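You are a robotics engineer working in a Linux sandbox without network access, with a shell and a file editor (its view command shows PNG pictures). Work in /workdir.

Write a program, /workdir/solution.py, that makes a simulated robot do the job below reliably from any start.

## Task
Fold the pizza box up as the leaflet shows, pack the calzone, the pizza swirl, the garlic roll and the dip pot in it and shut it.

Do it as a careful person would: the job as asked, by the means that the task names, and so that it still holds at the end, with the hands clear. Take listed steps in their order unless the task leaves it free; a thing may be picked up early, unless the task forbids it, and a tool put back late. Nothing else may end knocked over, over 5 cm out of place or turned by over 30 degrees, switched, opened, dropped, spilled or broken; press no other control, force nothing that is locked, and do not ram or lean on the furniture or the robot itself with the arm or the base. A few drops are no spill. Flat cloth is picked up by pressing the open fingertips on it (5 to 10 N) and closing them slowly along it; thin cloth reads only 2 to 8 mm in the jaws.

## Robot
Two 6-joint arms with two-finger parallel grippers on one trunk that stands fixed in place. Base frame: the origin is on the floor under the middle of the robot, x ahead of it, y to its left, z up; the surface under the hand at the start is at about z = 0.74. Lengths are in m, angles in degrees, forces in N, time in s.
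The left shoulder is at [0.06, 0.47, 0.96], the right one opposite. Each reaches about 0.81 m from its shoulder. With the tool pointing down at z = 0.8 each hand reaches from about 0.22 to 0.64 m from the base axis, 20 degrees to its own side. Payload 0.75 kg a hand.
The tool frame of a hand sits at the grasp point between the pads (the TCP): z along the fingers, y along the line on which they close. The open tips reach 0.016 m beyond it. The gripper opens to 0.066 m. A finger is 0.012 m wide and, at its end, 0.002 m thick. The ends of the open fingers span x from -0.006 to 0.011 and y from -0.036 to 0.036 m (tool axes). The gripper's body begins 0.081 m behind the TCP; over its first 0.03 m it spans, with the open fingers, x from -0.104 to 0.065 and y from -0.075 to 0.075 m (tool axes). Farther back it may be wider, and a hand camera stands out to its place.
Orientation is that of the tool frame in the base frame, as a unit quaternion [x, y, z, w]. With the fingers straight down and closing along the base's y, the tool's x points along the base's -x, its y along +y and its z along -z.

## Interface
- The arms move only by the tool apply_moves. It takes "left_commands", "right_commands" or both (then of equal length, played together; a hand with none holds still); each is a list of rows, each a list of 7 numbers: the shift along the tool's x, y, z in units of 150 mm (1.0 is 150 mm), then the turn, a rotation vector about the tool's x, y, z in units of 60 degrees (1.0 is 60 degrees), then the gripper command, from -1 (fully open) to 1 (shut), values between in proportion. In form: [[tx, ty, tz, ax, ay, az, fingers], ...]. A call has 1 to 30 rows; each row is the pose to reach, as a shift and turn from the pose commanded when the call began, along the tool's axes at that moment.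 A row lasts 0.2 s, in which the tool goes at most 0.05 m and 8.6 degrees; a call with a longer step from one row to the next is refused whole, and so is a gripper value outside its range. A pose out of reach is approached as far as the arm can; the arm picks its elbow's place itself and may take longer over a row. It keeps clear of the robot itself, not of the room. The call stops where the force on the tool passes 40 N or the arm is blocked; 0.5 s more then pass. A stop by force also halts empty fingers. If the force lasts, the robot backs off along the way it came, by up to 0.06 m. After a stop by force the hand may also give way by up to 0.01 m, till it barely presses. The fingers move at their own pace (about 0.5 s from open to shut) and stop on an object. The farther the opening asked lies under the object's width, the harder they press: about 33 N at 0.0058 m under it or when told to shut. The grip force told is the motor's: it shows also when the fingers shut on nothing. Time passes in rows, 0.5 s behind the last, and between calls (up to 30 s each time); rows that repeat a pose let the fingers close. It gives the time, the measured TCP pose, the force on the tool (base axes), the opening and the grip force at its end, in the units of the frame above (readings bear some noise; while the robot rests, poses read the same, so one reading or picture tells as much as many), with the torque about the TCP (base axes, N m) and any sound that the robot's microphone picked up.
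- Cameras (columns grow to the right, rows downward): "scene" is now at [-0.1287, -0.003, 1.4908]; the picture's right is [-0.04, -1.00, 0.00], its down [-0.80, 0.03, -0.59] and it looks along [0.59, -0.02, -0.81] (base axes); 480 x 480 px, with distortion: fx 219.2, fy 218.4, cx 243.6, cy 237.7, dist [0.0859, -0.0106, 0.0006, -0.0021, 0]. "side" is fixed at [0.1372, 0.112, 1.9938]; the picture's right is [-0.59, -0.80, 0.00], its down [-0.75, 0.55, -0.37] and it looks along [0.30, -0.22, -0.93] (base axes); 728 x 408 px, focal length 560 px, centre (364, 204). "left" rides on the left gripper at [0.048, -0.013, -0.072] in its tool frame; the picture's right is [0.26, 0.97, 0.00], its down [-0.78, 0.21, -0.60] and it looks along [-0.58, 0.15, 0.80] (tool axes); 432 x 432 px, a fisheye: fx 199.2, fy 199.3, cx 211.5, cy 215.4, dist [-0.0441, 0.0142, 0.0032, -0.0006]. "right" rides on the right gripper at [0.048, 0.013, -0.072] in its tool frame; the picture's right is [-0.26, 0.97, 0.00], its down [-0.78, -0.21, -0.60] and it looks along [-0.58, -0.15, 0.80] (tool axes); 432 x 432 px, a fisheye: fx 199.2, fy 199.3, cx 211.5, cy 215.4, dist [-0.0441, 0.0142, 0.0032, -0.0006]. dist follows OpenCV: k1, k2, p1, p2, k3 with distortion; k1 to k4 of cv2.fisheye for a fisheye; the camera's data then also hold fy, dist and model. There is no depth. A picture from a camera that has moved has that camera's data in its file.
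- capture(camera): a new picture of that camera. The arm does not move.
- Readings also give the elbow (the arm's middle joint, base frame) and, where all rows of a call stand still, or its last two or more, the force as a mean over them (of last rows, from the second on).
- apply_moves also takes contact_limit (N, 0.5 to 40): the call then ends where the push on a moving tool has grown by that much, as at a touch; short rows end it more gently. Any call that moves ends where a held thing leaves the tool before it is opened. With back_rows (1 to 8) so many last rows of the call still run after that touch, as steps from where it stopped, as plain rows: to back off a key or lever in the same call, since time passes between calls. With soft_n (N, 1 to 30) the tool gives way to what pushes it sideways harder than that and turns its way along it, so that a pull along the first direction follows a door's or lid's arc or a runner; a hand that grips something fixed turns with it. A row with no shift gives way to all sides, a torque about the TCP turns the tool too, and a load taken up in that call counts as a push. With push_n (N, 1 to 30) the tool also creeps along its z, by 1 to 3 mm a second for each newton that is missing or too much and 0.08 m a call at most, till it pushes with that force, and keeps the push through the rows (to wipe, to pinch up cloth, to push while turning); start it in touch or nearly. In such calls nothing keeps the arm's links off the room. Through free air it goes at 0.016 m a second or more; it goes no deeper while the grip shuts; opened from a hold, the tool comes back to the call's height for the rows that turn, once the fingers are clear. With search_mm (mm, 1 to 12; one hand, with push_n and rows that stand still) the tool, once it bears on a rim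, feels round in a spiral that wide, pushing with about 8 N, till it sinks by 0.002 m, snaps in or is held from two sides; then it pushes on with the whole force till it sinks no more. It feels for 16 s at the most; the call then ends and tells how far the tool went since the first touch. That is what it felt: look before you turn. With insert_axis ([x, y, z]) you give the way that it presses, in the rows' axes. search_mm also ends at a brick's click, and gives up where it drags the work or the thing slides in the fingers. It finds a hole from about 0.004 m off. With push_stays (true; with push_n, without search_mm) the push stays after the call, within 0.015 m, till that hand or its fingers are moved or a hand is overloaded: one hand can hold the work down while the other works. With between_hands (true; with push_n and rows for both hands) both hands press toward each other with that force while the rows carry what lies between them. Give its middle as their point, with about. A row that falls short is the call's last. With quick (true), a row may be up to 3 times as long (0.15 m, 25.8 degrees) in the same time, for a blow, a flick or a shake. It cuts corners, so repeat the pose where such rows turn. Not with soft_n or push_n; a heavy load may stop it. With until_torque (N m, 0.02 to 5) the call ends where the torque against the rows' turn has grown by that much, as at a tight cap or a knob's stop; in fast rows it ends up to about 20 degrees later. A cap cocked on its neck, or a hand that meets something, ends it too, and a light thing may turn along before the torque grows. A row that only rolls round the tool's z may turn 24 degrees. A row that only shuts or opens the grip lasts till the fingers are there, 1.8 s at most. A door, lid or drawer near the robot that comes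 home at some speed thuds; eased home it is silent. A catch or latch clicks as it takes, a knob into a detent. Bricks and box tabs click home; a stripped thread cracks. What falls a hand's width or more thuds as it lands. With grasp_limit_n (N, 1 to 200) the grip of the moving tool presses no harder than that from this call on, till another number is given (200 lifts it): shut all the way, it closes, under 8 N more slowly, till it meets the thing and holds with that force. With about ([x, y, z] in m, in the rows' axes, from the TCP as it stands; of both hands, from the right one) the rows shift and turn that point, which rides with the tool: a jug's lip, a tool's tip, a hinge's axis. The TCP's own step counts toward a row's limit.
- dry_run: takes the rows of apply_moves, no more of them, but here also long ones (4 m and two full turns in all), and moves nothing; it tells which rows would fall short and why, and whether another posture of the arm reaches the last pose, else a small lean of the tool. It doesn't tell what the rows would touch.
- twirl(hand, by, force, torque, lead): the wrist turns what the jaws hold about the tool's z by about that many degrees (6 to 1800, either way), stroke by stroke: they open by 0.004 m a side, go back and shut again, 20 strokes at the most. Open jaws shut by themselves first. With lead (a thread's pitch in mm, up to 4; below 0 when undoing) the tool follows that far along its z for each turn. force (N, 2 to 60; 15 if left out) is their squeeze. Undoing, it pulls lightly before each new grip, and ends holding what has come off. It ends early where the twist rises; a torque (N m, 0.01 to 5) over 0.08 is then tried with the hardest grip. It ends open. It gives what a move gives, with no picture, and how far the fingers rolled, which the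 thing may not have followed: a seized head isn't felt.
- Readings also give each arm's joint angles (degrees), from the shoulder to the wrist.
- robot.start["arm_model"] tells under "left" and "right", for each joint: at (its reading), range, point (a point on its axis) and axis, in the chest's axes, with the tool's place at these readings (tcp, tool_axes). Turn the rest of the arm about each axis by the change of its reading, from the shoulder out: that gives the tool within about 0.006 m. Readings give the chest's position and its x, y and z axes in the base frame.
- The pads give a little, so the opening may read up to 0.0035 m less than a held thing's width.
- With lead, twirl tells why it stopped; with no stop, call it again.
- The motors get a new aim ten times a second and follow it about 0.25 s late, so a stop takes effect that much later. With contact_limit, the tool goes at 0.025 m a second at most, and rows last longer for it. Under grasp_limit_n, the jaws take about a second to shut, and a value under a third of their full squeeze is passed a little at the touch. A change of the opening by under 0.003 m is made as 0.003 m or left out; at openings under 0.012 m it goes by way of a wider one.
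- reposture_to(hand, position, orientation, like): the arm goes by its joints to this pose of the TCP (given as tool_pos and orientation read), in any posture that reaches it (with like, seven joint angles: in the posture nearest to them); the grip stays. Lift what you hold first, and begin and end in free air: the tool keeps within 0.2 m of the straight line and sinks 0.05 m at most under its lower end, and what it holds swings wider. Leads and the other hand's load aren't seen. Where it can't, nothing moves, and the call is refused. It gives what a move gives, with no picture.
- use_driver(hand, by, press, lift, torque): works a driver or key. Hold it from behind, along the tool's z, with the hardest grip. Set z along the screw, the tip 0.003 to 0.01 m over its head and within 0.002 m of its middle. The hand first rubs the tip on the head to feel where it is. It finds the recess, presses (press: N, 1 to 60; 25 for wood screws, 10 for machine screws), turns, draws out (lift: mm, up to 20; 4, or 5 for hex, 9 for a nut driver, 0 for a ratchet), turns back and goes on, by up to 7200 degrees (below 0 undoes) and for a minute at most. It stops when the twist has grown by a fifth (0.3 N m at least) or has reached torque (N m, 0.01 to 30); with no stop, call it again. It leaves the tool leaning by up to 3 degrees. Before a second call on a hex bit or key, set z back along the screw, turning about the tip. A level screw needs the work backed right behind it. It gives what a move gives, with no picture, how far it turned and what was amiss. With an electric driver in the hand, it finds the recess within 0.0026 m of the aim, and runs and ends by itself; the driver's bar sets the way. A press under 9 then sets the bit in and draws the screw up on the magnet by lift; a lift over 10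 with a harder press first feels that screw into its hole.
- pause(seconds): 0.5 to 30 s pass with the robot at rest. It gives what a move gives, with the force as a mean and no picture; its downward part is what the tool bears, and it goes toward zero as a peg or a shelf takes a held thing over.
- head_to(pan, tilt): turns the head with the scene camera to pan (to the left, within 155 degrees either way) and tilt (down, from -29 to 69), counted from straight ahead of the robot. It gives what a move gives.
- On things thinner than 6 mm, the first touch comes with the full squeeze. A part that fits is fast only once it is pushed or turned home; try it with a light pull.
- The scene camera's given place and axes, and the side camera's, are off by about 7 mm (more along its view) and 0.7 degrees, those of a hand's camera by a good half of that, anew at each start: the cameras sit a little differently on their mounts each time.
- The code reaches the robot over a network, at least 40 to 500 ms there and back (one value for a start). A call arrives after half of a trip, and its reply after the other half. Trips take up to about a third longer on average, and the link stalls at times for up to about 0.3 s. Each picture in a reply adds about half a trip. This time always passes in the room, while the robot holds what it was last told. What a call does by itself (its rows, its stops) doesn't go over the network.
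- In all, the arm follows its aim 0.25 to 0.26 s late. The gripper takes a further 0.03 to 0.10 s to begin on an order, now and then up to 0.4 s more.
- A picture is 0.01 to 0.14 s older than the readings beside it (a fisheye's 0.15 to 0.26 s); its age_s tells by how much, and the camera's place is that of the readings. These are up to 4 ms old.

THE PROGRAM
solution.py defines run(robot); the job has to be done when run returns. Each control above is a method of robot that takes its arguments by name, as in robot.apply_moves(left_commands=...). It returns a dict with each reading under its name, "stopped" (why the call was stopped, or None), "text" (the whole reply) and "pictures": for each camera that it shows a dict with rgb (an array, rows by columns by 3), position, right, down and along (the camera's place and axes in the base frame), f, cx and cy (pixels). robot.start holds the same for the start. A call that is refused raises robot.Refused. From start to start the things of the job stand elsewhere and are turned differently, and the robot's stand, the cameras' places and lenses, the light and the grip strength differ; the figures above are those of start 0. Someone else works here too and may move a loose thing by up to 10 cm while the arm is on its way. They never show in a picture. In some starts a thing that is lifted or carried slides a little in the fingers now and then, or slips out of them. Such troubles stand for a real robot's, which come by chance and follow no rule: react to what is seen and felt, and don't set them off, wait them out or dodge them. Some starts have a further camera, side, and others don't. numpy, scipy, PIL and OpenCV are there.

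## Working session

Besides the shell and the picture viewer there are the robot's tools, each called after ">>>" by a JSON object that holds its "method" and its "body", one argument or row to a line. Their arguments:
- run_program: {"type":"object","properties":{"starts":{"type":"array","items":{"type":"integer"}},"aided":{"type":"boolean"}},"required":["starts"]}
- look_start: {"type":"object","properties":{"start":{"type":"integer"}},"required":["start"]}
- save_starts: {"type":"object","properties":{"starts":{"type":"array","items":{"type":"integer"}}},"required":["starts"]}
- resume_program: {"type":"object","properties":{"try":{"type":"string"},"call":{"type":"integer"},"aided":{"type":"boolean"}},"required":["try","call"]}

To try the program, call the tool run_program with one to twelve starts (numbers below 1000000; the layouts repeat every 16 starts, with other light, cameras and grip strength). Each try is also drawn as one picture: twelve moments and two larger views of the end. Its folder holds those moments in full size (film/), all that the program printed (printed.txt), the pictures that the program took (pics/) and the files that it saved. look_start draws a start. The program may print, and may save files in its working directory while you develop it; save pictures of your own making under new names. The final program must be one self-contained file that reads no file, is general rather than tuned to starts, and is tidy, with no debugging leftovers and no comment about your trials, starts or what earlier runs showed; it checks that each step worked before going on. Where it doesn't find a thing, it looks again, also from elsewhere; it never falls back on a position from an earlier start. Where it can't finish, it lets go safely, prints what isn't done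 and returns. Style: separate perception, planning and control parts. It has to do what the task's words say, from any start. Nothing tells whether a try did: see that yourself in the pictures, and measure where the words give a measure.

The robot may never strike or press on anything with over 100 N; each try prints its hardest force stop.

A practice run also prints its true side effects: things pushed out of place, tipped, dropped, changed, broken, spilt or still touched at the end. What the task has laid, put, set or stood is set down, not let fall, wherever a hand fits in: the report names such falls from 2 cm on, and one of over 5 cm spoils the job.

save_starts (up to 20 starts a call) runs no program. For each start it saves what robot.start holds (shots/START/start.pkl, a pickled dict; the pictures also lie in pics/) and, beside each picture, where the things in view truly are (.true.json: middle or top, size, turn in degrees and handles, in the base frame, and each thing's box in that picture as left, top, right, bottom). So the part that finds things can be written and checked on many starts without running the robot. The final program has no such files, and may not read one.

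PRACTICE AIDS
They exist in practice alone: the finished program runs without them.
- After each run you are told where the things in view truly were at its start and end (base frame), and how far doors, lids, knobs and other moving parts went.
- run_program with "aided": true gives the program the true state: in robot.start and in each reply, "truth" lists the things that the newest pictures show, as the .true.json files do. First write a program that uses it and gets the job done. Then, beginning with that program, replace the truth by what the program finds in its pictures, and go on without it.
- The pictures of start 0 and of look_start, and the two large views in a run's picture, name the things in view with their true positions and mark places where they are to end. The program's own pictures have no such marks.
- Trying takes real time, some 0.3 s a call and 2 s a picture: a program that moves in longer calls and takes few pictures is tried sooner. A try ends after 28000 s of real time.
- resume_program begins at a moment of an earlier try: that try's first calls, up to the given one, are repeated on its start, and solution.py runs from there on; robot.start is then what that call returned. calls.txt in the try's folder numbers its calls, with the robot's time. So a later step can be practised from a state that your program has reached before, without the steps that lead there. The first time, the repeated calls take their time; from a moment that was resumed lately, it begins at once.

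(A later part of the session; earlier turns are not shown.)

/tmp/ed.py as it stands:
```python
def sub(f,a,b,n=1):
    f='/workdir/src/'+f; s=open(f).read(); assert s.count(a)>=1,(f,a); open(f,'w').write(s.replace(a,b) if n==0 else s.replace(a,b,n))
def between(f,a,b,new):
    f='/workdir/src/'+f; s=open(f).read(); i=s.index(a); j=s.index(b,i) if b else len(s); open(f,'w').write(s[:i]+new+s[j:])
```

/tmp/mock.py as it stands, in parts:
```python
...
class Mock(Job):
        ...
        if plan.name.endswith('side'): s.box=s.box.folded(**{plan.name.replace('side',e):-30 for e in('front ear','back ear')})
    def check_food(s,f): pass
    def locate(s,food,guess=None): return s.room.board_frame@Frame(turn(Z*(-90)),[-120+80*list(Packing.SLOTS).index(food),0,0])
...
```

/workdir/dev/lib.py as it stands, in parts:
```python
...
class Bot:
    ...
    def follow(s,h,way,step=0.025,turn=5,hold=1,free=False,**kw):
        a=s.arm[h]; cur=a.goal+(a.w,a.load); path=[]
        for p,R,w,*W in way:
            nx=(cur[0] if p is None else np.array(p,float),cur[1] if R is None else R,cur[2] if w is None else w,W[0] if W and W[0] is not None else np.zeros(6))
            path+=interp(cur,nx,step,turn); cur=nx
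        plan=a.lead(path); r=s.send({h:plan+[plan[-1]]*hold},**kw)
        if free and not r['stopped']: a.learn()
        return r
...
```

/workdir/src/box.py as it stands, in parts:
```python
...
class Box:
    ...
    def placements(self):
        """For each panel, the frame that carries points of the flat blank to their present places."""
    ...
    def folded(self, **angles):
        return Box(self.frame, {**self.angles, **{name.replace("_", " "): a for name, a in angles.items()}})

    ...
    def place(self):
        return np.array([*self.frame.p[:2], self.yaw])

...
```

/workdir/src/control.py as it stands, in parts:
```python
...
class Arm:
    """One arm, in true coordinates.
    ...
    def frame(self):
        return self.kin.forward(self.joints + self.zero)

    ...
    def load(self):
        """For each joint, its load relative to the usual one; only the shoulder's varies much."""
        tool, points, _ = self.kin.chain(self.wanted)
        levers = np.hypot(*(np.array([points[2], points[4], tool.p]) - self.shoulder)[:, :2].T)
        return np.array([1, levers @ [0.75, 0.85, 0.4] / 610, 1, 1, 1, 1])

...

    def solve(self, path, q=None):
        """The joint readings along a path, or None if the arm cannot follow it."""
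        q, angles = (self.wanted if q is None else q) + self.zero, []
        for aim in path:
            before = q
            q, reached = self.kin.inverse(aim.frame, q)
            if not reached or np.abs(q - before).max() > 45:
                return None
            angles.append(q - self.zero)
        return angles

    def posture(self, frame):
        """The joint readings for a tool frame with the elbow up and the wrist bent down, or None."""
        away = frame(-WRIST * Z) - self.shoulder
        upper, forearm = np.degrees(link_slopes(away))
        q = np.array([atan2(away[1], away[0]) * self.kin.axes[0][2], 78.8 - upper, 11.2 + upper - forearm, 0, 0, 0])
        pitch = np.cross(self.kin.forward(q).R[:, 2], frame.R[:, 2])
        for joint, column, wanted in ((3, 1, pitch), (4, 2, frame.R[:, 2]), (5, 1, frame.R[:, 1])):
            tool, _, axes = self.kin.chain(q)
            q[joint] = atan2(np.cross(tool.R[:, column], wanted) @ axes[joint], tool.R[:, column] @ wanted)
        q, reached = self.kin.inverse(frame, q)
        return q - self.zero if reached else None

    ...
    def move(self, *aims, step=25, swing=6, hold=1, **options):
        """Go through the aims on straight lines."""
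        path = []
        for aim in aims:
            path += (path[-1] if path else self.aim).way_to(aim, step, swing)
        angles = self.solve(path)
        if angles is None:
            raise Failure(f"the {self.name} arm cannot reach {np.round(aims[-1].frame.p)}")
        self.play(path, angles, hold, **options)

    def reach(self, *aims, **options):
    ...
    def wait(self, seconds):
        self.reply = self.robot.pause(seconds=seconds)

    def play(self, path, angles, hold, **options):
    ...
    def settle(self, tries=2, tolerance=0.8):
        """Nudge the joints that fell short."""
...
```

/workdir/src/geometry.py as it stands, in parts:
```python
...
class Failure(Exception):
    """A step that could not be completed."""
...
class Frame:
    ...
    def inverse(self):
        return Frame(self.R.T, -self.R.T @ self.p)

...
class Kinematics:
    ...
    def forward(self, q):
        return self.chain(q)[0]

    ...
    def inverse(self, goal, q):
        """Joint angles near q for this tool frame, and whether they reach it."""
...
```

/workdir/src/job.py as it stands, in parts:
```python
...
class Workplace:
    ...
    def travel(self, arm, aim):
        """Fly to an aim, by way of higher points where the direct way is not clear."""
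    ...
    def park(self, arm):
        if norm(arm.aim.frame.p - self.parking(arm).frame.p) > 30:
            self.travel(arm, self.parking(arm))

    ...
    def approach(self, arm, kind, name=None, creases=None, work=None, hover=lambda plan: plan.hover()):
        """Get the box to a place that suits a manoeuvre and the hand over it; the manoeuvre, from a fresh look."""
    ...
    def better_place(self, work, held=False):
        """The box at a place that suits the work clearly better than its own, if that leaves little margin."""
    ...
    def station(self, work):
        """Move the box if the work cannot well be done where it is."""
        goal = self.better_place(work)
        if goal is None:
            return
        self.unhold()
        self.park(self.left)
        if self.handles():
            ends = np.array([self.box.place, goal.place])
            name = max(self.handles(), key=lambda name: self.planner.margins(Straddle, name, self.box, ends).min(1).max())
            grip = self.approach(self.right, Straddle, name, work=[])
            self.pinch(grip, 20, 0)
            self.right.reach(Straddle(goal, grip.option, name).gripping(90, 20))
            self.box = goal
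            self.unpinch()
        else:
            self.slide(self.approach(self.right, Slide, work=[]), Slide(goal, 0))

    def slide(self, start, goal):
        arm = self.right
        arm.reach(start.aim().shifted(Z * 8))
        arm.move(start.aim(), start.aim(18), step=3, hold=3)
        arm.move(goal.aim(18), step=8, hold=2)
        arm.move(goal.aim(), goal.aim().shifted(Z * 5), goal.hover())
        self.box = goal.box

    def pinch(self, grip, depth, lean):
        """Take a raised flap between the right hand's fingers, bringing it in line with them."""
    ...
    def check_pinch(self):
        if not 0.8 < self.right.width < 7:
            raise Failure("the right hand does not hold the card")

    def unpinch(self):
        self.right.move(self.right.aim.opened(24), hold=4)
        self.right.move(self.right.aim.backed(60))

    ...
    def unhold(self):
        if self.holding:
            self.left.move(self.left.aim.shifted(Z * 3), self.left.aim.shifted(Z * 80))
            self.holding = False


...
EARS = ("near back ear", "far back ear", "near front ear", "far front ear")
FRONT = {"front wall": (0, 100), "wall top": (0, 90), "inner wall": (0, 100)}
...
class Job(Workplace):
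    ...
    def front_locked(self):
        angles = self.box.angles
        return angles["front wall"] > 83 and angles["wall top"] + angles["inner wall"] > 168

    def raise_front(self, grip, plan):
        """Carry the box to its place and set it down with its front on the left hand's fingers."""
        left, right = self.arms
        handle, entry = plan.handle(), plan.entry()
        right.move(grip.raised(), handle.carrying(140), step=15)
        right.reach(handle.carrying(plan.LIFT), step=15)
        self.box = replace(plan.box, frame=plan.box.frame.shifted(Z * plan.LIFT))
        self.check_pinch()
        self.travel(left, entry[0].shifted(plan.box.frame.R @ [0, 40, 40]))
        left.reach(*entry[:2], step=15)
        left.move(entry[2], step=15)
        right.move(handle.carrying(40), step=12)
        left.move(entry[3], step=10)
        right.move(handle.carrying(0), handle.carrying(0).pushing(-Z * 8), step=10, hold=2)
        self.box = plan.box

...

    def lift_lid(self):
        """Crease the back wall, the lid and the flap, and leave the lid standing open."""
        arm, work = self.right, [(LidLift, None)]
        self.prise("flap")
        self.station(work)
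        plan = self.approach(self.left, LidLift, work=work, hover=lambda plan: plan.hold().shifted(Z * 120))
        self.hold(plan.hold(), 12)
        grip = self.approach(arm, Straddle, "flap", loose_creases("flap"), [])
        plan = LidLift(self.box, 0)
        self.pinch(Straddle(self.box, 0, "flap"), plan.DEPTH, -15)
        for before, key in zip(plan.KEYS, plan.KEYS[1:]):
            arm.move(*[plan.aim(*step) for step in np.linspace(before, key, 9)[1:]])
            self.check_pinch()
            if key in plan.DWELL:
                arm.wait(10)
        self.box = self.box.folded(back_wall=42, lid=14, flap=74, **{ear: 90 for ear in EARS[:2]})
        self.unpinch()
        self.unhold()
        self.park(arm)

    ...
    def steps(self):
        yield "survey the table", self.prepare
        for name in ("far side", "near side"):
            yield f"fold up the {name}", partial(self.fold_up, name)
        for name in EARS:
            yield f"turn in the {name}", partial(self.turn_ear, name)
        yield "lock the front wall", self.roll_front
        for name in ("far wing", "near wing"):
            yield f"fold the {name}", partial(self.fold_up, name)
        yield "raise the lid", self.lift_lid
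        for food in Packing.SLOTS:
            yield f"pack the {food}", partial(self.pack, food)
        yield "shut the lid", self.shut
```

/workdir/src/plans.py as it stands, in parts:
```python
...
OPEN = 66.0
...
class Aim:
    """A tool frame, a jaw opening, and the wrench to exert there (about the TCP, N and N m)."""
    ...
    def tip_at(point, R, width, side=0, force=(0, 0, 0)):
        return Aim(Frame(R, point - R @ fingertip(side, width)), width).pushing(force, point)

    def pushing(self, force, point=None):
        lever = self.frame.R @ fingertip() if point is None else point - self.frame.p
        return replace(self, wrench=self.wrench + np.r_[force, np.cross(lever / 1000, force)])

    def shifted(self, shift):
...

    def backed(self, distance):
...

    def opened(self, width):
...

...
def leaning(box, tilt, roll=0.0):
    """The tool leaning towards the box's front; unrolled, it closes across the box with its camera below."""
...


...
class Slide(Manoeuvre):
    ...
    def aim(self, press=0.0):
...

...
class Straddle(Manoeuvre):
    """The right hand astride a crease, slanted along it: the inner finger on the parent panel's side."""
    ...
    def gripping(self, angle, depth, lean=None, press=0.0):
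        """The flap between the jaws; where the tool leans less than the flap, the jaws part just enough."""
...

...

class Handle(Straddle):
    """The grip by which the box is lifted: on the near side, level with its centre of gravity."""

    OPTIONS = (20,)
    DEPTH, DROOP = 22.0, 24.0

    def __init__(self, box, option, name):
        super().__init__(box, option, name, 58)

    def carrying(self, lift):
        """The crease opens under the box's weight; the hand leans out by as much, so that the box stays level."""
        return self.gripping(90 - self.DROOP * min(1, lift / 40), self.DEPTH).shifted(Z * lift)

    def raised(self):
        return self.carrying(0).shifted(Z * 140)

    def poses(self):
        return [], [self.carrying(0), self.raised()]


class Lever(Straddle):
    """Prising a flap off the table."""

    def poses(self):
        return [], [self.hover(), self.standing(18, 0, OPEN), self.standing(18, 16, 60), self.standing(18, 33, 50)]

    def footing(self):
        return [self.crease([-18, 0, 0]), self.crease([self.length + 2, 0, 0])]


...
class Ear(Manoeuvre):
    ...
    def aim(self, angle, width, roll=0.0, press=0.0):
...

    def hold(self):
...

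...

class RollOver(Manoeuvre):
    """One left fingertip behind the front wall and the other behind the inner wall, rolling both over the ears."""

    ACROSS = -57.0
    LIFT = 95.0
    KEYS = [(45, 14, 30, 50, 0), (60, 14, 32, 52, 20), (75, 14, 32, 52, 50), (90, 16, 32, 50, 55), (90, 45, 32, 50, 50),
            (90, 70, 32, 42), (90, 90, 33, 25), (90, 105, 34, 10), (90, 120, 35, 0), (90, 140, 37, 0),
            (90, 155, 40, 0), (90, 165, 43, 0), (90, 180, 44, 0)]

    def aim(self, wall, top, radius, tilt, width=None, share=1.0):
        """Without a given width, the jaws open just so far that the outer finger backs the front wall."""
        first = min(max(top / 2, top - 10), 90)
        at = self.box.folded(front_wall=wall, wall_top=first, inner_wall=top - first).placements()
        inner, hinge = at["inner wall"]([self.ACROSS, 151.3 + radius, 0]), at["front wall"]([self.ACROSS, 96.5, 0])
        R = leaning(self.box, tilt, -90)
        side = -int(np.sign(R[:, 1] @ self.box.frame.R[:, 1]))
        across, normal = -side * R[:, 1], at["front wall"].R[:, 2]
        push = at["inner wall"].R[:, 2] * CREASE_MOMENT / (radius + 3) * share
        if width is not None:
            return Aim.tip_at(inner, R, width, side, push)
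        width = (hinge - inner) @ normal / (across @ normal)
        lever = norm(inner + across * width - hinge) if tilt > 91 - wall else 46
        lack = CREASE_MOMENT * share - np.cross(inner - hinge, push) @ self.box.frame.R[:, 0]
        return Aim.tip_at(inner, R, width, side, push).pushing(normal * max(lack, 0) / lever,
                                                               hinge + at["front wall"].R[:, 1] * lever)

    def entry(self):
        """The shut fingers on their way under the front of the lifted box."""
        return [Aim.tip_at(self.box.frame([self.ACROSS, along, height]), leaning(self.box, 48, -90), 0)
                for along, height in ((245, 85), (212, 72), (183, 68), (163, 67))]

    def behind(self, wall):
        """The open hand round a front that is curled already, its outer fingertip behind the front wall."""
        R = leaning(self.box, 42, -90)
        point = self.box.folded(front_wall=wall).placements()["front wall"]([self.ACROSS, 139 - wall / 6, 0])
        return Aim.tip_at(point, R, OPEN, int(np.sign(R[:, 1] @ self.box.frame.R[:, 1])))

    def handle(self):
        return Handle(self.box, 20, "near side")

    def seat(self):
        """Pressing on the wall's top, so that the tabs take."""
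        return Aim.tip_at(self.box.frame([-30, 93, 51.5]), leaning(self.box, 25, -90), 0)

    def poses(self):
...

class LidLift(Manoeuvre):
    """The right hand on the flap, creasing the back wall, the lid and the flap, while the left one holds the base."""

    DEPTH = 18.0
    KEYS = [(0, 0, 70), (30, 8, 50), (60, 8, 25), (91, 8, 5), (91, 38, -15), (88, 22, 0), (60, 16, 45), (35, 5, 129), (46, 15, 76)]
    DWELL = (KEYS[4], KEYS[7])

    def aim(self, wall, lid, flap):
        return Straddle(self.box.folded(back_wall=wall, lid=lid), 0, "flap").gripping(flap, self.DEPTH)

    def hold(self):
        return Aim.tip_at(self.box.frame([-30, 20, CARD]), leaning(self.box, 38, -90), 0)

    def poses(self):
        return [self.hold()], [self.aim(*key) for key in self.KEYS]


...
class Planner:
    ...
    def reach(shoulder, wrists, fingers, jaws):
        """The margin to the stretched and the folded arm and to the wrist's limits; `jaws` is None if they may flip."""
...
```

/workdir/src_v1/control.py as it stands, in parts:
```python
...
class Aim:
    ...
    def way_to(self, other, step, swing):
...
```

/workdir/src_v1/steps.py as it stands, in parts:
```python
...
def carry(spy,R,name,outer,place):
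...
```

```bash
cd /workdir; python - <<'E'
import sys; sys.path.insert(0,'/tmp')
from ed import *
between('plans.py','class Handle(Straddle):','class Lever(Straddle):','''class Handle(Straddle):
    """The grip that steadies the box while its front is folded: on the near side, leaning away from the left hand."""

    OPTIONS = (20,)

    def __init__(self, box, option=20, name="near side"):
        super().__init__(box, option, name, 58)

    def held(self, lift=0.0):
        return self.gripping(90, 20).shifted(Z * lift)


''')
between('plans.py','class RollOver(Manoeuvre):','    def aim(self, wall, top','''class Scoop(Manoeuvre):
    """The lower finger of the open left hand lifts the front, while the right hand tips the box to let it under."""

    ACROSS, LIFT = -57.0, 62.0

    def finger(self, point, tilt):
        R = leaning(self.box, tilt, -90)
        return Aim.tip_at(point, R, OPEN, int(np.sign(R[:, 1] @ self.box.frame.R[:, 1])))

    def under(self, along, height):
        return self.finger(self.box.frame([self.ACROSS, along, height]), 42)

    def behind(self, wall, tilt=42):
        return self.finger(self.box.folded(front_wall=wall).placements()["front wall"]([self.ACROSS, 132.5, 0]), tilt)

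    def hover(self):
        return self.under(190, 110)

    def poses(self):
        left = [self.hover(), self.under(222, 18), self.under(174, 16), self.behind(45), self.behind(90)]
        return left, [Handle(self.box).held(lift) for lift in (0, self.LIFT)]


class RollOver(Scoop):
    """One left fingertip behind the front wall and the other behind the inner wall, rolling both over the ears."""

    KEYS = [(45, 14, 30, 50, 0), (60, 14, 32, 52, 20), (75, 14, 32, 52, 50), (90, 16, 32, 50, 55), (90, 45, 32, 50, 50),
            (90, 70, 32, 42), (90, 90, 33, 25), (90, 105, 34, 10), (90, 120, 35, 0), (90, 140, 37, 0),
            (90, 155, 40, 0), (90, 165, 43, 0), (90, 180, 44, 0)]

''')
between('plans.py','    def entry(self):','class LidLift','''    def entry(self):
        return self.aim(*self.KEYS[0]).shifted(self.box.frame.R @ [0, 38, 8])

    def hover(self):
        return self.under(150, 125)

    def seat(self):
        """Pressing on the wall's top, so that the tabs take."""
        return Aim.tip_at(self.box.frame([-30, 93, 51.5]), leaning(self.box, 25, -90), 0)

    def poses(self):
        return [self.entry(), *[self.aim(*key) for key in self.KEYS[::2]], self.seat()], [Handle(self.box).held()]

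    def states(self):
        return [self.box.folded(front_wall=min(self.box.angles["front wall"], 45))]


''')
between('job.py','    def raise_front(self','    def lift_lid(self):','''    def scoop(self, plan, held):
        """Crease the front wall, so that it stays off the table."""
        left, right = self.arms
        right.move(held.shifted(Z * plan.LIFT), step=12)
        self.check_pinch()
        left.reach(plan.under(222, 90), plan.under(222, 18), step=20)
        left.move(plan.under(174, 16), step=10)
        right.move(held, held.pushing(-Z * 8), step=10, hold=2)
        left.move(plan.under(160, 34), plan.under(140, 36), step=8)
        self.push_front(plan, 50, 42)
        left.wait(6)
        left.move(plan.behind(65), plan.behind(40), plan.behind(40).backed(80), step=15)

    def push_front(self, plan, start, tilt):
        for wall in np.linspace(start, 90, 4):
            self.left.move(plan.behind(wall, tilt), step=6)
            self.left.settle(1, 2.5)

    def roll_over(self, plan):
        """Roll the inner wall over the ears and press its tabs home."""
        arm, angles = self.left, self.box.angles
        keys, wall, curl = plan.KEYS, angles["front wall"], angles["wall top"] + angles["inner wall"]
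        if curl > 55:
            self.travel(arm, plan.behind(wall - 10, 48).backed(70))
            arm.reach(plan.behind(wall - 10, 48).backed(20))
            self.push_front(plan, wall - 10, 48)
            keys = [key for key in keys if key[1] >= np.clip(curl - 15, 70, 140)]
        else:
            arm.reach(plan.entry().shifted(Z * 70), plan.entry())
        for key in keys:
            arm.move(plan.aim(*key), step=6, swing=3, grasp_limit_n=200)
            arm.settle(1, 2.5)
        arm.grip(0)
        arm.wait(6)
        locked = arm.width < 13
        arm.move(arm.aim.opened(30 if locked else OPEN), hold=4)
        arm.move(arm.aim.shifted(Z * 90))
        if locked:
            self.box = self.box.folded(front_wall=90, wall_top=81, inner_wall=98, **{ear: 90 for ear in EARS[2:]})
            self.hold(plan.seat(), 14)
            self.unhold()

    def fold_front(self):
        left, right = self.arms
        self.unhold()
        for _ in range(7):
            self.park(left)
            grip = self.approach(right, Handle, "near side", FRONT)
            if self.front_locked():
                return
            kind = Scoop if self.box.angles["front wall"] < 33 else RollOver
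            self.carry(grip, self.better_place([(kind, None)], held=True) or self.box)
            held = Handle(self.box).held()
            right.move(held, held.pushing(-Z * 8), hold=2)
            self.check_pinch()
            plan = self.approach(left, kind, work=[])
            if kind is Scoop:
                self.scoop(plan, held)
            else:
                self.roll_over(plan)
            self.unpinch()
        raise Failure("the front wall does not lock")

''')
sub('job.py','self.roll_front','self.fold_front')
sub('job.py','''            grip = self.approach(self.right, Straddle, name, work=[])
            self.pinch(grip, 20, 0)
            self.right.reach(Straddle(goal, grip.option, name).gripping(90, 20))
            self.box = goal
            self.unpinch()
''','''            self.carry(self.approach(self.right, Straddle, name, work=[]), goal)
            self.right.move(self.right.aim.shifted(-Z * 3))
            self.unpinch()
''')
sub('job.py','''    def slide(self, start, goal):''','''    def carry(self, grip, goal):
        """Take the box by a side and draw it to a place."""
        self.pinch(grip, 20, 0)
        self.right.reach(self.right.aim.shifted(Z * 3), type(grip)(goal, grip.option, grip.name).gripping(90, 20).shifted(Z * 3))
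        self.box = goal

    def slide(self, start, goal):''')
E
sed -i 's/    def check_food(s,f): pass/    def check_food(s,f): pass\n    def scoop(s,p,h): super().scoop(p,h); s.box=s.box.folded(front_wall=46)/' /tmp/mock.py; (python /tmp/mock.py 0 1 2 3 4 5 6 7 > /tmp/a.txt 2>&1 & python /tmp/mock.py 8 9 10 11 12 13 14 15 > /tmp/b.txt 2>&1; wait); cat /tmp/a.txt /tmp/b.txt | cut -c1-200
```

```text
0 FAIL fold the far wing the right arm cannot reach [ 452. -371.  814.] [ 367. -120.   -2.] ['fold_up:299', 'prise:292', 'lever:33']
0 calls 443 sim 905 looks 32 moves Le Ea Ea  cpu 6
1 calls 838 sim 1593 looks 57 moves Ea Le Pa Cl  cpu 8
2 calls 838 sim 1586 looks 57 moves Ea Le Li Pa  cpu 8
3 calls 869 sim 1649 looks 59 moves Ea Ha Le Li Pa Cl  cpu 10
4 calls 867 sim 1639 looks 59 moves Le Ea Ea Ha Li Pa  cpu 9
5 calls 839 sim 1606 looks 57 moves Ea Le Pa Cl  cpu 8
6 calls 855 sim 1625 looks 58 moves Ea Ea Ha Li Pa  cpu 8
7 calls 838 sim 1593 looks 57 moves Ea Le Pa Cl  cpu 8
8 calls 881 sim 1684 looks 60 moves Le Ea Ha Le Li Pa Cl  cpu 12
9 calls 826 sim 1573 looks 56 moves Ea Le Pa  cpu 8
10 calls 918 sim 1738 looks 63 moves Le Le Ea Ea Ha Le Le Li Pa Cl  cpu 13
11 calls 899 sim 1721 looks 62 moves Le Le Ea Ea Ha Le Li Pa Cl  cpu 10
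12 calls 883 sim 1672 looks 60 moves Ea Ea Ha Le Li Pa Cl  cpu 12
13 calls 869 sim 1656 looks 59 moves Le Ea Ha Le Li Pa  cpu 11
14 calls 867 sim 1639 looks 59 moves Ea Ea Ha Le Li Pa  cpu 8
15 calls 899 sim 1713 looks 61 moves Le Ea Ea Ha Le Li Pa Cl  cpu 12
```

```bash
cd /workdir; cat > /tmp/dbg.py <<'E'
import sys; sys.argv=['x','0']; sys.path.insert(0,'/workdir/src')
import control, numpy as np, traceback
old=control.Arm.solve
def solve(s,path,q=None):
    r=old(s,path,q)
    if r is None and q is None:
        print('from',s.wanted.round(),[f.name+':%d'%f.lineno for f in traceback.extract_stack()][-4:-1]); qq=s.wanted
        for a in path:
            qq,ok=s.kin.inverse(a.frame,qq); print('  ',qq.round(),ok)
            if not ok: break
    return r
control.Arm.solve=solve
exec(open('/tmp/mock.py').read())
E
python /tmp/dbg.py | head -40; python - <<'E'
import pickle,numpy as np
st=pickle.load(open('/workdir/shots/0/start.pkl','rb')); print(np.array(st['arm_model']['right']['range']).round())
E
```

```text
from [  21.   23.  134. -115.   13.   46.] ['lever:33', 'lever:267', 'move:127']
   [  21.   23.  134. -112.   12.   43.] True
   [  21.   23.  133. -109.   12.   39.] True
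   [  20.   23.  133. -106.   11.   36.] True
   [  20.   22.  132. -103.   11.   32.] True
   [ 19.  22. 128. -57.  10. -14.] True
   [ 18.  23. 125. -27.  15. -45.] True
   [ 17.  24. 121. -13.  22. -60.] True
from [  21.   23.  134. -115.   13.   46.] ['lever:33', 'lever:268', 'move:127']
   [ 19.  21. 130. -54.  11. -17.] True
   [ 18.  21. 125. -19.  19. -53.] True
   [ 17.  21. 119.  -8.  29. -65.] True
   [ 15.  22. 113.  -3.  39. -71.] True
   [ 14.  24. 107.  -0.  49. -74.] True
0 FAIL fold the far wing the right arm cannot reach [ 452. -371.  814.] [ 367. -120.   -2.] ['fold_up:299', 'prise:292', 'lever:33']
0 calls 443 sim 905 looks 32 moves Le Ea Ea  cpu 5
[[-175.  175.]
 [-104.   70.]
 [   0.    0.]
 [   2.  178.]
 [-175.  175.]
 [-105.  126.]
 [-175.  175.]]
```

```bash
cd /workdir; python - <<'E'
import sys; sys.path.insert(0,'/tmp')
from ed import *
between('control.py','    def solve(self, path','    def posture(self','''    def solve(self, path, q=None):
        """The aims and joint readings along a path, closer where a joint turns fast; None if the arm cannot follow."""
        q = (self.wanted if q is None else q) + self.zero
        aims, angles, ahead = [replace(self.aim, frame=self.kin.forward(q))], [], path[::-1]
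        while ahead:
            following, reached = self.kin.inverse(ahead[-1].frame, q)
            if reached and np.abs(following - q).max() < 20:
                q = following
                aims.append(ahead.pop())
                angles.append(q - self.zero)
                continue
            between = aims[-1].way_to(ahead[-1], 0.5, 0.15)
            if len(between) < 2:
                return None
            ahead.append(between[len(between) // 2 - 1])
        return aims[1:], angles

''')
sub('control.py','''        angles = self.solve(path)
        if angles is None:
            raise Failure(f"the {self.name} arm cannot reach {np.round(aims[-1].frame.p)}")
        self.play(path, angles, hold, **options)
''','''        way = self.solve(path)
        if way is None:
            raise Failure(f"the {self.name} arm cannot reach {np.round(aims[-1].frame.p)}")
        self.play(*way, hold, **options)
''')
E
python /tmp/mock.py 0 10
```

```text
0 calls 884 sim 1694 looks 60 moves Le Ea Ea Le Li Pa Cl  cpu 10
10 calls 918 sim 1741 looks 63 moves Le Le Ea Ea Ha Le Le Li Pa Cl  cpu 13
```

>>> {"method": "resume_program", "body": {
  "try": "052_start0",
  "call": 440,
  "aided": true
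}}

```text
start 0: the program ran to its end; ended at 2030 s after 567 calls; force stops 2, the hardest at 40 N; side effects: none; picture: runs/056_start0/film.png
truly, at the start (base frame, m): pizza box middle [0.423, -0.202, 0.741], turned -170.0 degrees; calzone middle [0.406, 0.088, 0.762], turned -84.0 degrees; pizza box inside top [0.424, -0.204, 0.743], turned -170.0 degrees; pizza swirl middle [0.486, 0.088, 0.76], turned -50.0 degrees; garlic roll middle [0.566, 0.088, 0.762], turned -90.0 degrees; dip pot middle [0.644, 0.089, 0.762], turned -80.0 degrees; pizza box right side middle [0.309, -0.221, 0.741], turned to 0.0 degrees (shut 90.0, open 0.0); pizza box right back ear middle [0.33, -0.34, 0.741], turned to 0.0 degrees (shut 90.0, open 0.0); pizza box right front ear middle [0.289, -0.101, 0.741], turned to -0.0 degrees (shut 90.0, open 0.0); pizza box back wall middle [0.444, -0.321, 0.741], turned to -0.0 degrees (shut 90.0, open 0.0); pizza box front wall middle [0.403, -0.083, 0.741], turned to -0.0 degrees (shut 90.0, open 0.0); pizza box wall top middle [0.399, -0.056, 0.741], turned to -0.0 degrees (shut 90.0, open 0.0); pizza box left side middle [0.538, -0.183, 0.741], turned to 0.0 degrees (shut 90.0, open 0.0); pizza box inner wall middle [0.394, -0.03, 0.741], turned to 0.0 degrees (shut 90.0, open 0.0); pizza box left back ear middle [0.557, -0.302, 0.741], turned to 0.0 degrees (shut 90.0, open 0.0); pizza box left front ear middle [0.517, -0.062, 0.741], turned to -0.0 degrees (shut 90.0, open 0.0)
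truly, at the end (base frame, m): pizza box middle [0.399, -0.135, 0.742], turned -150.0 degrees; calzone middle [0.406, 0.088, 0.762], turned -84.0 degrees; pizza box inside top [0.4, -0.136, 0.743], turned -150.0 degrees; pizza swirl middle [0.486, 0.089, 0.76], turned -50.0 degrees; garlic roll middle [0.566, 0.089, 0.762], turned -90.0 degrees; dip pot middle [0.644, 0.09, 0.762], turned -80.0 degrees; pizza box right side middle [0.32, -0.181, 0.766], turned to 89.6 degrees (shut 90.0, open 0.0); pizza box wall top middle [0.352, -0.054, 0.79], turned to 83.1 degrees (shut 90.0, open 0.0); pizza box inner wall middle [0.354, -0.057, 0.767], turned to 96.0 degrees (shut 90.0, open 0.0); pizza box front wall middle [0.35, -0.051, 0.766], turned to 89.4 degrees (shut 90.0, open 0.0); pizza box right front ear middle [0.298, -0.085, 0.766], turned to 89.6 degrees (shut 90.0, open 0.0); pizza box right back ear middle [0.391, -0.25, 0.766], turned to 83.9 degrees (shut 90.0, open 0.0); pizza box left front ear middle [0.406, -0.022, 0.766], turned to 89.6 degrees (shut 90.0, open 0.0); pizza box left side middle [0.478, -0.088, 0.766], turned to 88.9 degrees (shut 90.0, open 0.0); pizza box back wall middle [0.46, -0.239, 0.742], turned to -0.1 degrees (shut 90.0, open 0.0); pizza box left back ear middle [0.503, -0.185, 0.766], turned to 84.8 degrees (shut 90.0, open 0.0)
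truly, parts that move: pizza box right side turns from 90 (shut) to 0 (open) degrees: 0 at the start, 0 to 91.9 on the way, 89.6 at the end; pizza box right back ear turns from 90 (shut) to 0 (open) degrees: 0 at the start, 0 to 83.9 on the way, 83.9 at the end; pizza box right front ear turns from 90 (shut) to 0 (open) degrees: -0 at the start, -0 to 102.8 on the way, 89.6 at the end; pizza box back wall turns from 90 (shut) to 0 (open) degrees: -0 at the start, -1.9 to 1 on the way, -0.1 at the end; pizza box front wall turns from 90 (shut) to 0 (open) degrees: -0 at the start, -0 to 91 on the way, 89.4 at the end; pizza box wall top turns from 90 (shut) to 0 (open) degrees: -0 at the start, -0.1 to 98.8 on the way, 83.1 at the end; pizza box left side turns from 90 (shut) to 0 (open) degrees: 0 at the start, 0 to 91.4 on the way, 88.9 at the end; pizza box inner wall turns from 90 (shut) to 0 (open) degrees: 0 at the start, 0 to 108.9 on the way, 96 at the end
STOP 517 stopped in row 3 (left hand): the held thing left the tool; the commanded pose is now the measured one
587 t1237 lock the front wall  | nS=90 nBE=84 nFE=90 FW=90 WT=78 fS=89 IW=101 fBE=85 fFE=90 box 363 -121 741 yaw 1 tilt 0
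772 t1582 fold the far wing  | nS=89 WT=79 IW=100 fW=89 box 392 -112 741 yaw 0 tilt 0
885 t1803 fold the near wing  | nW=89 fW=88 box 424 -121 741 yaw 13 tilt 0
STOP 1005 stopped in row 3 (left hand): the force on the tool passed its limit at 40 N (the readings are from after the 
  TEXT 1005 heard: click, click
FAIL raise the lid 1005 the left arm stopped in row 3 (left hand): the force on the tool passed its limit at 40 N (the readings are from after the stop) (hand on the other ar ['lift_lid:419', 'hold:208', 'reach:142']
1005 t2026 state  | nS=90 FW=89 WT=83 IW=96 FL=64 box 399 -135 742 yaw 30 tilt 0
STOP 1007 stopped in row 6 (left hand): the force on the tool passed its limit at 40 N (the readings are from after the 
ceback (most recent call last):
  File "/workdir/src/devjob.py", line 44, in drive
    job.clear()
    ~~~~~~~~~^^
  File "/workdir/src/job.py", line 106, in clear
    self.withdraw(arm)
    ~~~~~~~~~~~~~^^^^^
  File "/workdir/src/job.py", line 100, in withdraw
    return arm.move(*way)
           ~~~~~~~~^^^^^^
  File "/workdir/src/control.py", line 136, in move
    self.play(*way, hold, **options)
    ~~~~~~~~~^^^^^^^^^^^^^^^^^^^^^^^
  File "/workdir/src/control.py", line 159, in play
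    self.send(rows + rows[-1:] * hold, **options)
    ~~~~~~~~~^^^^^^^^^^^^^^^^^^^^^^^^^^^^^^^^^^^^
  File "/workdir/src/control.py", line 182, in send
    raise Failure(f"the {self.name} arm {stop or 'fell short'}")
geometry.Failure: the left arm stopped in row 6 (left hand): the force on the tool passed its limit at 40 N (the readings are from after the stop); the commanded pose is now the measured one

wall 561
```

```bash
cd /workdir; python dev/log.py 056_start0 455 587 FW,WT,IW,nS | cut -c1-110 | awk 'NR<32 || NR>52'; grep -l click runs/*/printed.txt | head -20; python - <<'E'
import pickle
log=pickle.load(open('/workdir/runs/056_start0/log.pkl','rb'))
for c,n,k,r in log:
    if 'click' in r.get('text',''): print(c,[l for l in r['text'].split('\n') if 'click' in l or 'stopped' in l],[k for k in r.keys()])
E
```

```text
455 r4 291,-331,46 F-1,-1,13 w2/33 c-11,-10,-12 nS=90 box=374,-259,741,y8,t0 
456 l16 293,-88,140 F-5,12,2 w66/0 c6,-8,20 
457 pause0.5 
459 r7 289,-333,108 F-0,0,-7 w2/33 c1,-4,-2 nS=74 box=366,-263,776,y9,t16 
460 l7 297,-55,50 F-4,5,5 w66/0 c7,-8,16 box=367,-263,776,y9,t16 
461 l2 296,-58,52 F2,-1,1 w66/0 c-1,-6,12 box=367,-263,777,y9,t16 
462 l2 288,-58,48 F5,-7,-5 w66/0 c2,-9,24 box=367,-262,777,y9,t17 
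463 l6 303,-102,46 F-6,10,4 w66/0 c2,-11,20 box=368,-262,777,y9,t17 
464 r10 292,-331,46 F-1,0,15 w2/33 c-11,-11,-12 IW=5 WT=6 FW=11 nS=90 box=373,-258,742,y9,t0 
465 l7 310,-130,60 F-8,18,2 w66/0 c-1,-15,28 IW=6 WT=8 FW=28 nS=89 box=374,-259,741,y8,t0 
466 l5 314,-149,51 F-8,18,3 w66/0 c-2,-15,30 IW=3 WT=4 FW=35 box=374,-259,742,y8,t0 
467 l2 314,-151,53 F1,6,-7 w66/0 c-10,-23,52 IW=2 WT=2 FW=39 nS=90 
468 l3 313,-156,56 F-8,21,3 w66/0 c-2,-16,30 IW=1 WT=1 FW=44 
469 l2 314,-160,60 F-0,7,-5 w66/0 c-9,-23,53 FW=53 box=374,-259,743,y8,t1 
470 l3 314,-164,59 F-10,23,3 w66/0 c-1,-15,31 FW=57 box=374,-259,741,y8,t0 
471 l2 314,-167,63 F1,6,-7 w66/1 c-7,-21,54 FW=65 nS=91 box=374,-259,744,y8,t1 
472 l3 316,-174,63 F-7,18,5 w66/0 c-1,-13,28 FW=76 nS=90 box=374,-259,741,y8,t0 
473 l2 315,-176,65 F6,-8,-5 w66/0 c-8,-18,49 FW=81 nS=91 box=374,-259,743,y8,t1 
474 pause6 FW=82 nS=92 box=374,-259,745,y9,t2 
475 l11 300,-99,114 F6,-12,-5 w66/0 c6,-4,32 FW=46 nS=90 box=374,-259,741,y9,t0 
476 r5 291,-332,44 F-0,-1,-0 w24/0 c-8,-7,-7 
477 r4 294,-354,103 F1,-0,-6 w24/0 c0,-6,-3 
478 l16 330,485,299 F7,-1,3 w66/0 c-5,5,1 
479 r2 276,-335,119 F6,0,-3 w66/0 c-5,-5,-5 
480 pause0.5 
482 r3 295,-343,79 F-6,1,3 w23/0 c0,-7,-6 
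483 r4 295,-331,46 F2,-1,4 w23/0 c-9,-7,-9 
484 r2 292,-332,45 F-2,-0,2 w23/0 c-7,-10,-8 
485 r2 293,-333,45 F-0,2,-0 w23/0 c-3,-9,-5 
486 r10 294,-333,46 F-6,-1,2 w2/33 c-3,-7,-7 box=375,-258,742,y9,t0 
487 r9 271,-179,48 F-4,-3,4 w2/33 c-6,-5,-9 nS=89 box=362,-119,743,y0,t1 
510 l2 314,-27,54 F0,7,7 w45/1 c-12,-9,7 WT=81 FW=90 nS=91 box=363,-121,744,y0,t2 
511 l6 317,-30,55 F-4,10,6 w42/1 c-4,-7,8 IW=11 WT=92 nS=90 box=363,-121,742,y0,t0 
512 l2 316,-31,53 F2,2,8 w42/0 c-12,-8,6 WT=93 FW=91 nS=91 box=363,-121,742,y0,t1 
513 l5 316,-34,53 F-5,13,8 w40/0 c-3,-5,7 IW=16 WT=97 FW=90 
514 l2 315,-36,50 F0,6,8 w40/0 c-9,-7,5 IW=19 WT=98 nS=92 
515 l3 314,-33,42 F3,-6,8 w33/1 c-2,-2,4 IW=37 WT=99 FW=91 box=363,-120,743,y0,t1 
516 l2 311,-34,38 F2,-2,7 w33/1 c-3,-2,5 IW=41 nS=91 
517 l3 310,-32,32 F5,-8,1 w26/2 c0,0,0 IW=54 WT=98 box=362,-119,742,y1,t1 STOP
518 l1 308,-31,32 F9,-17,-4 w26/3 c-4,-1,5 FW=90 box=361,-118,742,y1,t0 
519 l2 308,-31,32 F9,-16,-1 w26/2 c-3,-1,3 
520 l3 309,-29,33 F10,-18,-4 w22/7 c0,-2,8 IW=61 WT=97 FW=89 nS=90 box=362,-118,742,y1,t0 
521 l2 310,-29,34 F-8,18,0 w22/6 c0,-4,1 box=362,-118,743,y1,t1 
522 l3 311,-26,37 F10,-19,-7 w16/20 c0,-2,10 IW=84 WT=82 nS=91 box=363,-118,744,y0,t1 
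523 l2 311,-26,36 F-1,2,2 w15/33 c-4,2,-7 IW=89 WT=79 box=363,-120,744,y0,t1 
524 l5 311,-26,36 F0,2,2 w15/33 c-4,2,-7 IW=91 WT=78 box=363,-119,744,y0,t1 
525 pause6 IW=96 WT=75 
526 l5 311,-25,35 F-3,7,3 w66/0 c-3,1,-6 IW=70 WT=68 FW=85 nS=90 box=363,-119,742,y0,t0 
527 l5 308,-22,129 F-1,1,-6 w66/0 c1,-5,12 IW=56 WT=58 FW=52 box=363,-119,742,y1,t0 
528 r5 272,-180,47 F-2,-2,-3 w24/0 c-7,-7,-11 box=363,-119,741,y1,t0 
529 r4 270,-199,108 F5,6,-4 w24/0 c-6,-10,-11 
530 l18 325,493,297 F7,1,3 w66/0 c-2,-1,2 
531 r2 257,-181,125 F0,-1,-5 w66/0 c-5,-2,-8 
532 pause0.5 
534 r3 274,-189,82 F0,2,4 w23/0 c-9,-12,-17 
535 r2 272,-191,80 F0,1,4 w23/0 c-9,-12,-17 
536 r2 271,-192,79 F-1,1,3 w23/0 c-8,-12,-16 
537 r4 274,-178,48 F-3,-4,4 w23/0 c-9,-7,-15 
538 r2 273,-179,47 F0,-0,2 w23/0 c-13,-12,-18 
539 r2 272,-179,46 F1,2,2 w23/0 c-11,-13,-18 
540 r10 272,-178,48 F-5,-4,3 w2/33 c-6,-10,-16 box=363,-119,742,y1,t0 
541 r3 273,-179,51 F-0,0,-6 w2/32 c-4,-7,-9 IW=55 nS=89 box=363,-119,743,y1,t1 
542 r2 274,-178,51 F1,3,2 w2/33 c-9,-12,-16 box=365,-118,744,y1,t1 
543 r2 272,-179,50 F1,2,4 w2/33 c-10,-13,-17 box=363,-120,743,y0,t1 
544 r4 272,-180,47 F-2,-0,11 w2/33 c-12,-17,-22 nS=91 box=363,-120,743,y1,t1 
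545 l14 300,17,171 F-6,8,1 w66/0 c3,-5,-2 nS=92 box=363,-120,744,y1,t2 
546 pause0.5 
548 l6 307,41,118 F0,-2,3 w66/0 c0,4,-9 
549 l4 307,6,83 F-4,7,4 w66/0 c0,-4,-4 
550 l2 304,7,74 F-4,7,3 w66/0 c0,-2,-5 
551 l2 305,6,75 F0,-1,4 w66/0 c0,3,-8 
552 l5 306,-9,65 F-4,8,5 w66/0 c0,-2,-4 
553 l2 305,-8,63 F1,-0,2 w66/0 c-2,4,-10 
554 l3 306,-14,69 F-1,3,-7 w66/0 c2,-7,12 FW=60 
555 l2 306,-16,71 F2,0,3 w66/0 c-3,1,-7 FW=64 box=363,-121,744,y1,t2 
556 l3 306,-22,73 F-6,9,2 w66/0 c0,-5,-1 FW=73 
557 l2 307,-23,73 F2,2,4 w66/0 c-4,0,-7 FW=75 
558 l3 307,-30,74 F-6,11,3 w66/0 c-1,-6,0 FW=85 box=363,-121,744,y0,t2 
559 l2 307,-32,74 F-4,9,4 w66/0 c-4,-6,-2 FW=87 
560 l14 310,-33,52 F-1,2,4 w41/1 c-5,-3,-4 IW=58 WT=62 FW=81 
561 l2 310,-34,53 F9,-13,-3 w42/1 c-6,-7,7 WT=60 FW=82 
562 l5 311,-35,49 F-8,18,4 w38/0 c-5,-3,-5 IW=62 WT=67 FW=83 
563 l2 311,-35,49 F-2,8,4 w38/1 c-7,-5,-4 WT=66 FW=84 
564 l3 311,-36,41 F2,-2,5 w32/1 c-4,3,-10 IW=68 WT=72 FW=89 nS=91 box=363,-121,743,y0,t1 
565 l2 310,-35,39 F3,-5,2 w32/1 c-6,0,-3 WT=75 FW=87 
566 l3 310,-33,32 F7,-14,-0 w25/2 c-3,-1,1 IW=74 WT=82 FW=89 nS=90 box=363,-121,741,y0,t0 
567 l2 310,-32,30 F7,-13,-0 w24/1 c-5,-1,1 IW=75 FW=88 
568 l3 310,-30,29 F8,-16,-2 w20/3 c0,-2,4 IW=81 WT=84 FW=89 
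569 l2 310,-30,28 F-3,9,5 w20/3 c-4,2,-9 
570 l3 310,-27,28 F8,-18,-4 w13/16 c1,0,6 IW=102 WT=72 
571 l2 310,-27,29 F-4,10,7 w12/14 c-4,6,-13 IW=104 WT=71 
572 l5 310,-25,28 F1,-2,8 w8/28 c-4,4,-13 IW=109 FW=90 box=363,-121,741,y1,t0 
573 pause6 
574 l5 309,-23,23 F2,-3,3 w30/0 c-3,2,-7 IW=103 WT=76 box=363,-121,742,y1,t0 
575 l5 308,-23,114 F-1,1,-5 w30/0 c2,-4,13 IW=102 WT=77 box=363,-121,742,y1,t1 
576 l5 334,-18,151 F7,-12,-1 w0/24 c1,-1,6 nS=91 
577 l4 335,-19,78 F1,-2,4 w0/24 c-1,2,-8 
578 l2 334,-17,72 F1,-0,3 w0/24 c-4,1,-8 IW=101 WT=78 
579 l2 333,-16,70 F7,-9,-3 w0/24 c-2,-1,3 box=363,-121,743,y1,t1 
580 l6 332,-14,61 F1,-3,11 w0/25 c-7,11,-22 nS=90 box=363,-121,741,y1,t0 
581 l6 330,-17,146 F-0,1,-6 w0/24 c4,-4,12 box=363,-121,742,y1,t0 
582 r5 273,-181,44 F2,1,-0 w24/0 c-10,-11,-14 box=363,-121,741,y1,t0 
583 r4 272,-199,104 F5,6,-4 w24/0 c-6,-10,-12 
584 l15 329,493,296 F7,-1,2 w66/0 c-2,0,2 
585 r2 257,-181,122 F2,2,-4 w66/0 c-5,-3,-9 
586 pause0.5 
runs/037_start9/printed.txt
runs/038_start9/printed.txt
runs/056_start0/printed.txt
1005 ['heard: click, click', 'stopped in row 3 (left hand): the force on the tool passed its limit at 40 N (the readings are from after the stop) (hand on the other arm); the commanded pose is now the measured one'] ['stopped', 'text', 'clock', 'left_tool_pos', 'left_orientation', 'left_ft_force', 'left_torque', 'left_grip_width', 'left_finger_force', 'left_joint angles', 'left_elbow', 'right_tool_pos', 'right_orientation', 'right_ft_force', 'right_torque', 'right_grip_width', 'right_finger_force', 'right_joint angles', 'right_elbow', "left joints allow a turn about the tool's z of", 'chest position', 'chest axes', 'head pan, tilt', 'heard', 'stops so far', 'stopped in row 3 (left hand)', 'truth']
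```

```bash
cd /workdir; for r in 037 038; do grep -B3 -A3 click runs/${r}_start9/printed.txt | cut -c1-200; done; python dev/log.py 056_start0 998 1007 FW,WT,IW,nS,FL | cut -c1-110;  python - <<'E'
import pickle
log=pickle.load(open('/workdir/runs/056_start0/log.pkl','rb'))
print([(c,r.get('heard')) for c,n,k,r in log if r.get('heard')])
for c,n,k,r in log:
    if c in(572,580,1005): print(c,[(t['name'],t.get('now')) for t in r['truth'] if 'wall' in t['name']])
print(log[-1][3]['text'][:1500])
E
```

```text
473 t1018 R off r e[-1.5  1.8  1.8] r[ 1.6 -0.2  0.3] F[ 0  0 -5] w0.0/24 | fS=90 fBE=85 fFE=90 FW=90 WT=76 IW=103 nS=89 fW=6 nBE=85 nFE=90 nW=10 box 355 -162 741 yaw -2 tilt 0
  TEXT 478 heard: click, click
478 t1025 press 8 l e[-4.3 -0.5 -0.3] r[ 0.4 -0.3 -0.5] F[ 2 -4 11] w0.0/22 | fS=90 fBE=85 fFE=90 FW=90 WT=82 IW=97 nS=89 fW=6 nBE=85 nFE=90 nW=10 FL=5 box 355 -162 741 yaw -2 tilt 0
479 t1027 press 16 l e[-4.3  0.3  0. ] r[ 0.9 -0.7 -1. ] F[-2  4 15] w0.0/22 | fS=90 fBE=85 fFE=90 FW=89 WT=82 IW=97 nS=89 fW=6 nBE=85 nFE=90 nW=10 FL=5 box 355 -162 743 yaw -2 tilt 1
480 t1028 press 25 l e[-4.4  0.4 -0.2] r[ 1.2 -1.5 -1.6] F[  4 -10  23] w0.0/22 | fS=90 fBE=85 fFE=90 FW=89 WT=84 IW=95 nS=89 fW=6 nBE=85 nFE=90 nW=10 FL=5 box 355 -162 743 yaw -2 tilt 1
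  TEXT 474 heard: click, click
474 t1019 press l e[-0.2  0.3 -0.2] r[ 0.5 -1.1 -1.3] F[-2  0 12] w0.0/22 | fS=90 fBE=85 fFE=90 FW=89 WT=81 IW=98 nS=89 fW=6 nBE=85 nFE=90 nW=10 box 355 -162 741 yaw -2 tilt 0
CK a 479
wall 25
998 r5 319,-180,47 F-2,-2,0 w24/0 c-9,-13,-18 IW=100 WT=79 FW=90 nS=90 FL=64 box=402,-140,741,y30,t0 
999 r4 318,-182,107 F-0,0,-6 w24/0 c-3,-5,-7 
1000 l23 369,-119,132 F-5,13,-0 w0/26 c-8,-8,0 
1001 pause0.5 
1003 l2 367,-130,112 F-2,8,11 w0/26 c-4,6,-25 
1004 l4 377,-152,95 F-5,10,29 w0/26 c-12,25,-75 
1005 l3 372,-140,63 F-0,1,-3 w0/0 c0,0,0 IW=96 WT=83 FW=89 box=399,-135,742,y30,t0 STOP
1006 l4 373,-141,67 F-0,1,-4 w0/0 c-1,1,-4 
1007 l6 348,-102,109 F-6,13,3 w0/0 c0,0,0 STOP
[(1005, 'click, click')]
572 [('pizza box inner wall', 108.9), ('pizza box front wall', 89.9), ('pizza box wall top', 71.2), ('pizza box back wall', 0.1)]
580 [('pizza box wall top', 78.1), ('pizza box front wall', 89.5), ('pizza box inner wall', 100.8), ('pizza box back wall', 0.1)]
1005 [('pizza box wall top', 83.1), ('pizza box inner wall', 96.0), ('pizza box front wall', 89.4), ('pizza box back wall', -0.1)]
clock: 2030.2
left_tool_pos: [0.3484, -0.1027, 0.8491]
left_orientation: [-0.222, 0.911, -0.331, 0.104]
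left_ft_force: [-6.2, 13.3, 2.9]
left_torque: [-0.16, -0.03, -0.21]
left_grip_width: 0.0
left_finger_force: 0.0
left_joint angles: [64.4, 42.5, 0.0, 75.4, -9.5, 22.0, 99.3]
left_elbow: [0.1669, 0.248, 1.141]
right_tool_pos: [0.3201, -0.1967, 0.8389]
right_orientation: [0.859, -0.511, -0.006, 0.014]
right_ft_force: [0.8, -4.6, -0.4]
right_torque: [0.27, 0.08, 0.04]
right_grip_width: 0.0238
right_finger_force: 0.1
right_joint angles: [46.2, 18.1, 0.0, 110.7, 0.4, 53.0, -72.5]
right_elbow: [0.1643, -0.362, 1.227]
left joints allow a turn about the tool's z of: [270.0, -70.0]
chest position: [0.0, 0.0001, 0.96]
chest axes: [[1.0, 0.0, 0.0], [0.0, 1.0, 0.0], [0.0, 0.0, 1.0]]
head pan, tilt: [-11.9, 54.1]
stops so far: 3, the hardest at 40 N
stopped in row 6 (left hand): the force on the tool passed its limit at 40 N (the readings are from after the stop); the commanded pose is now the measured one
```

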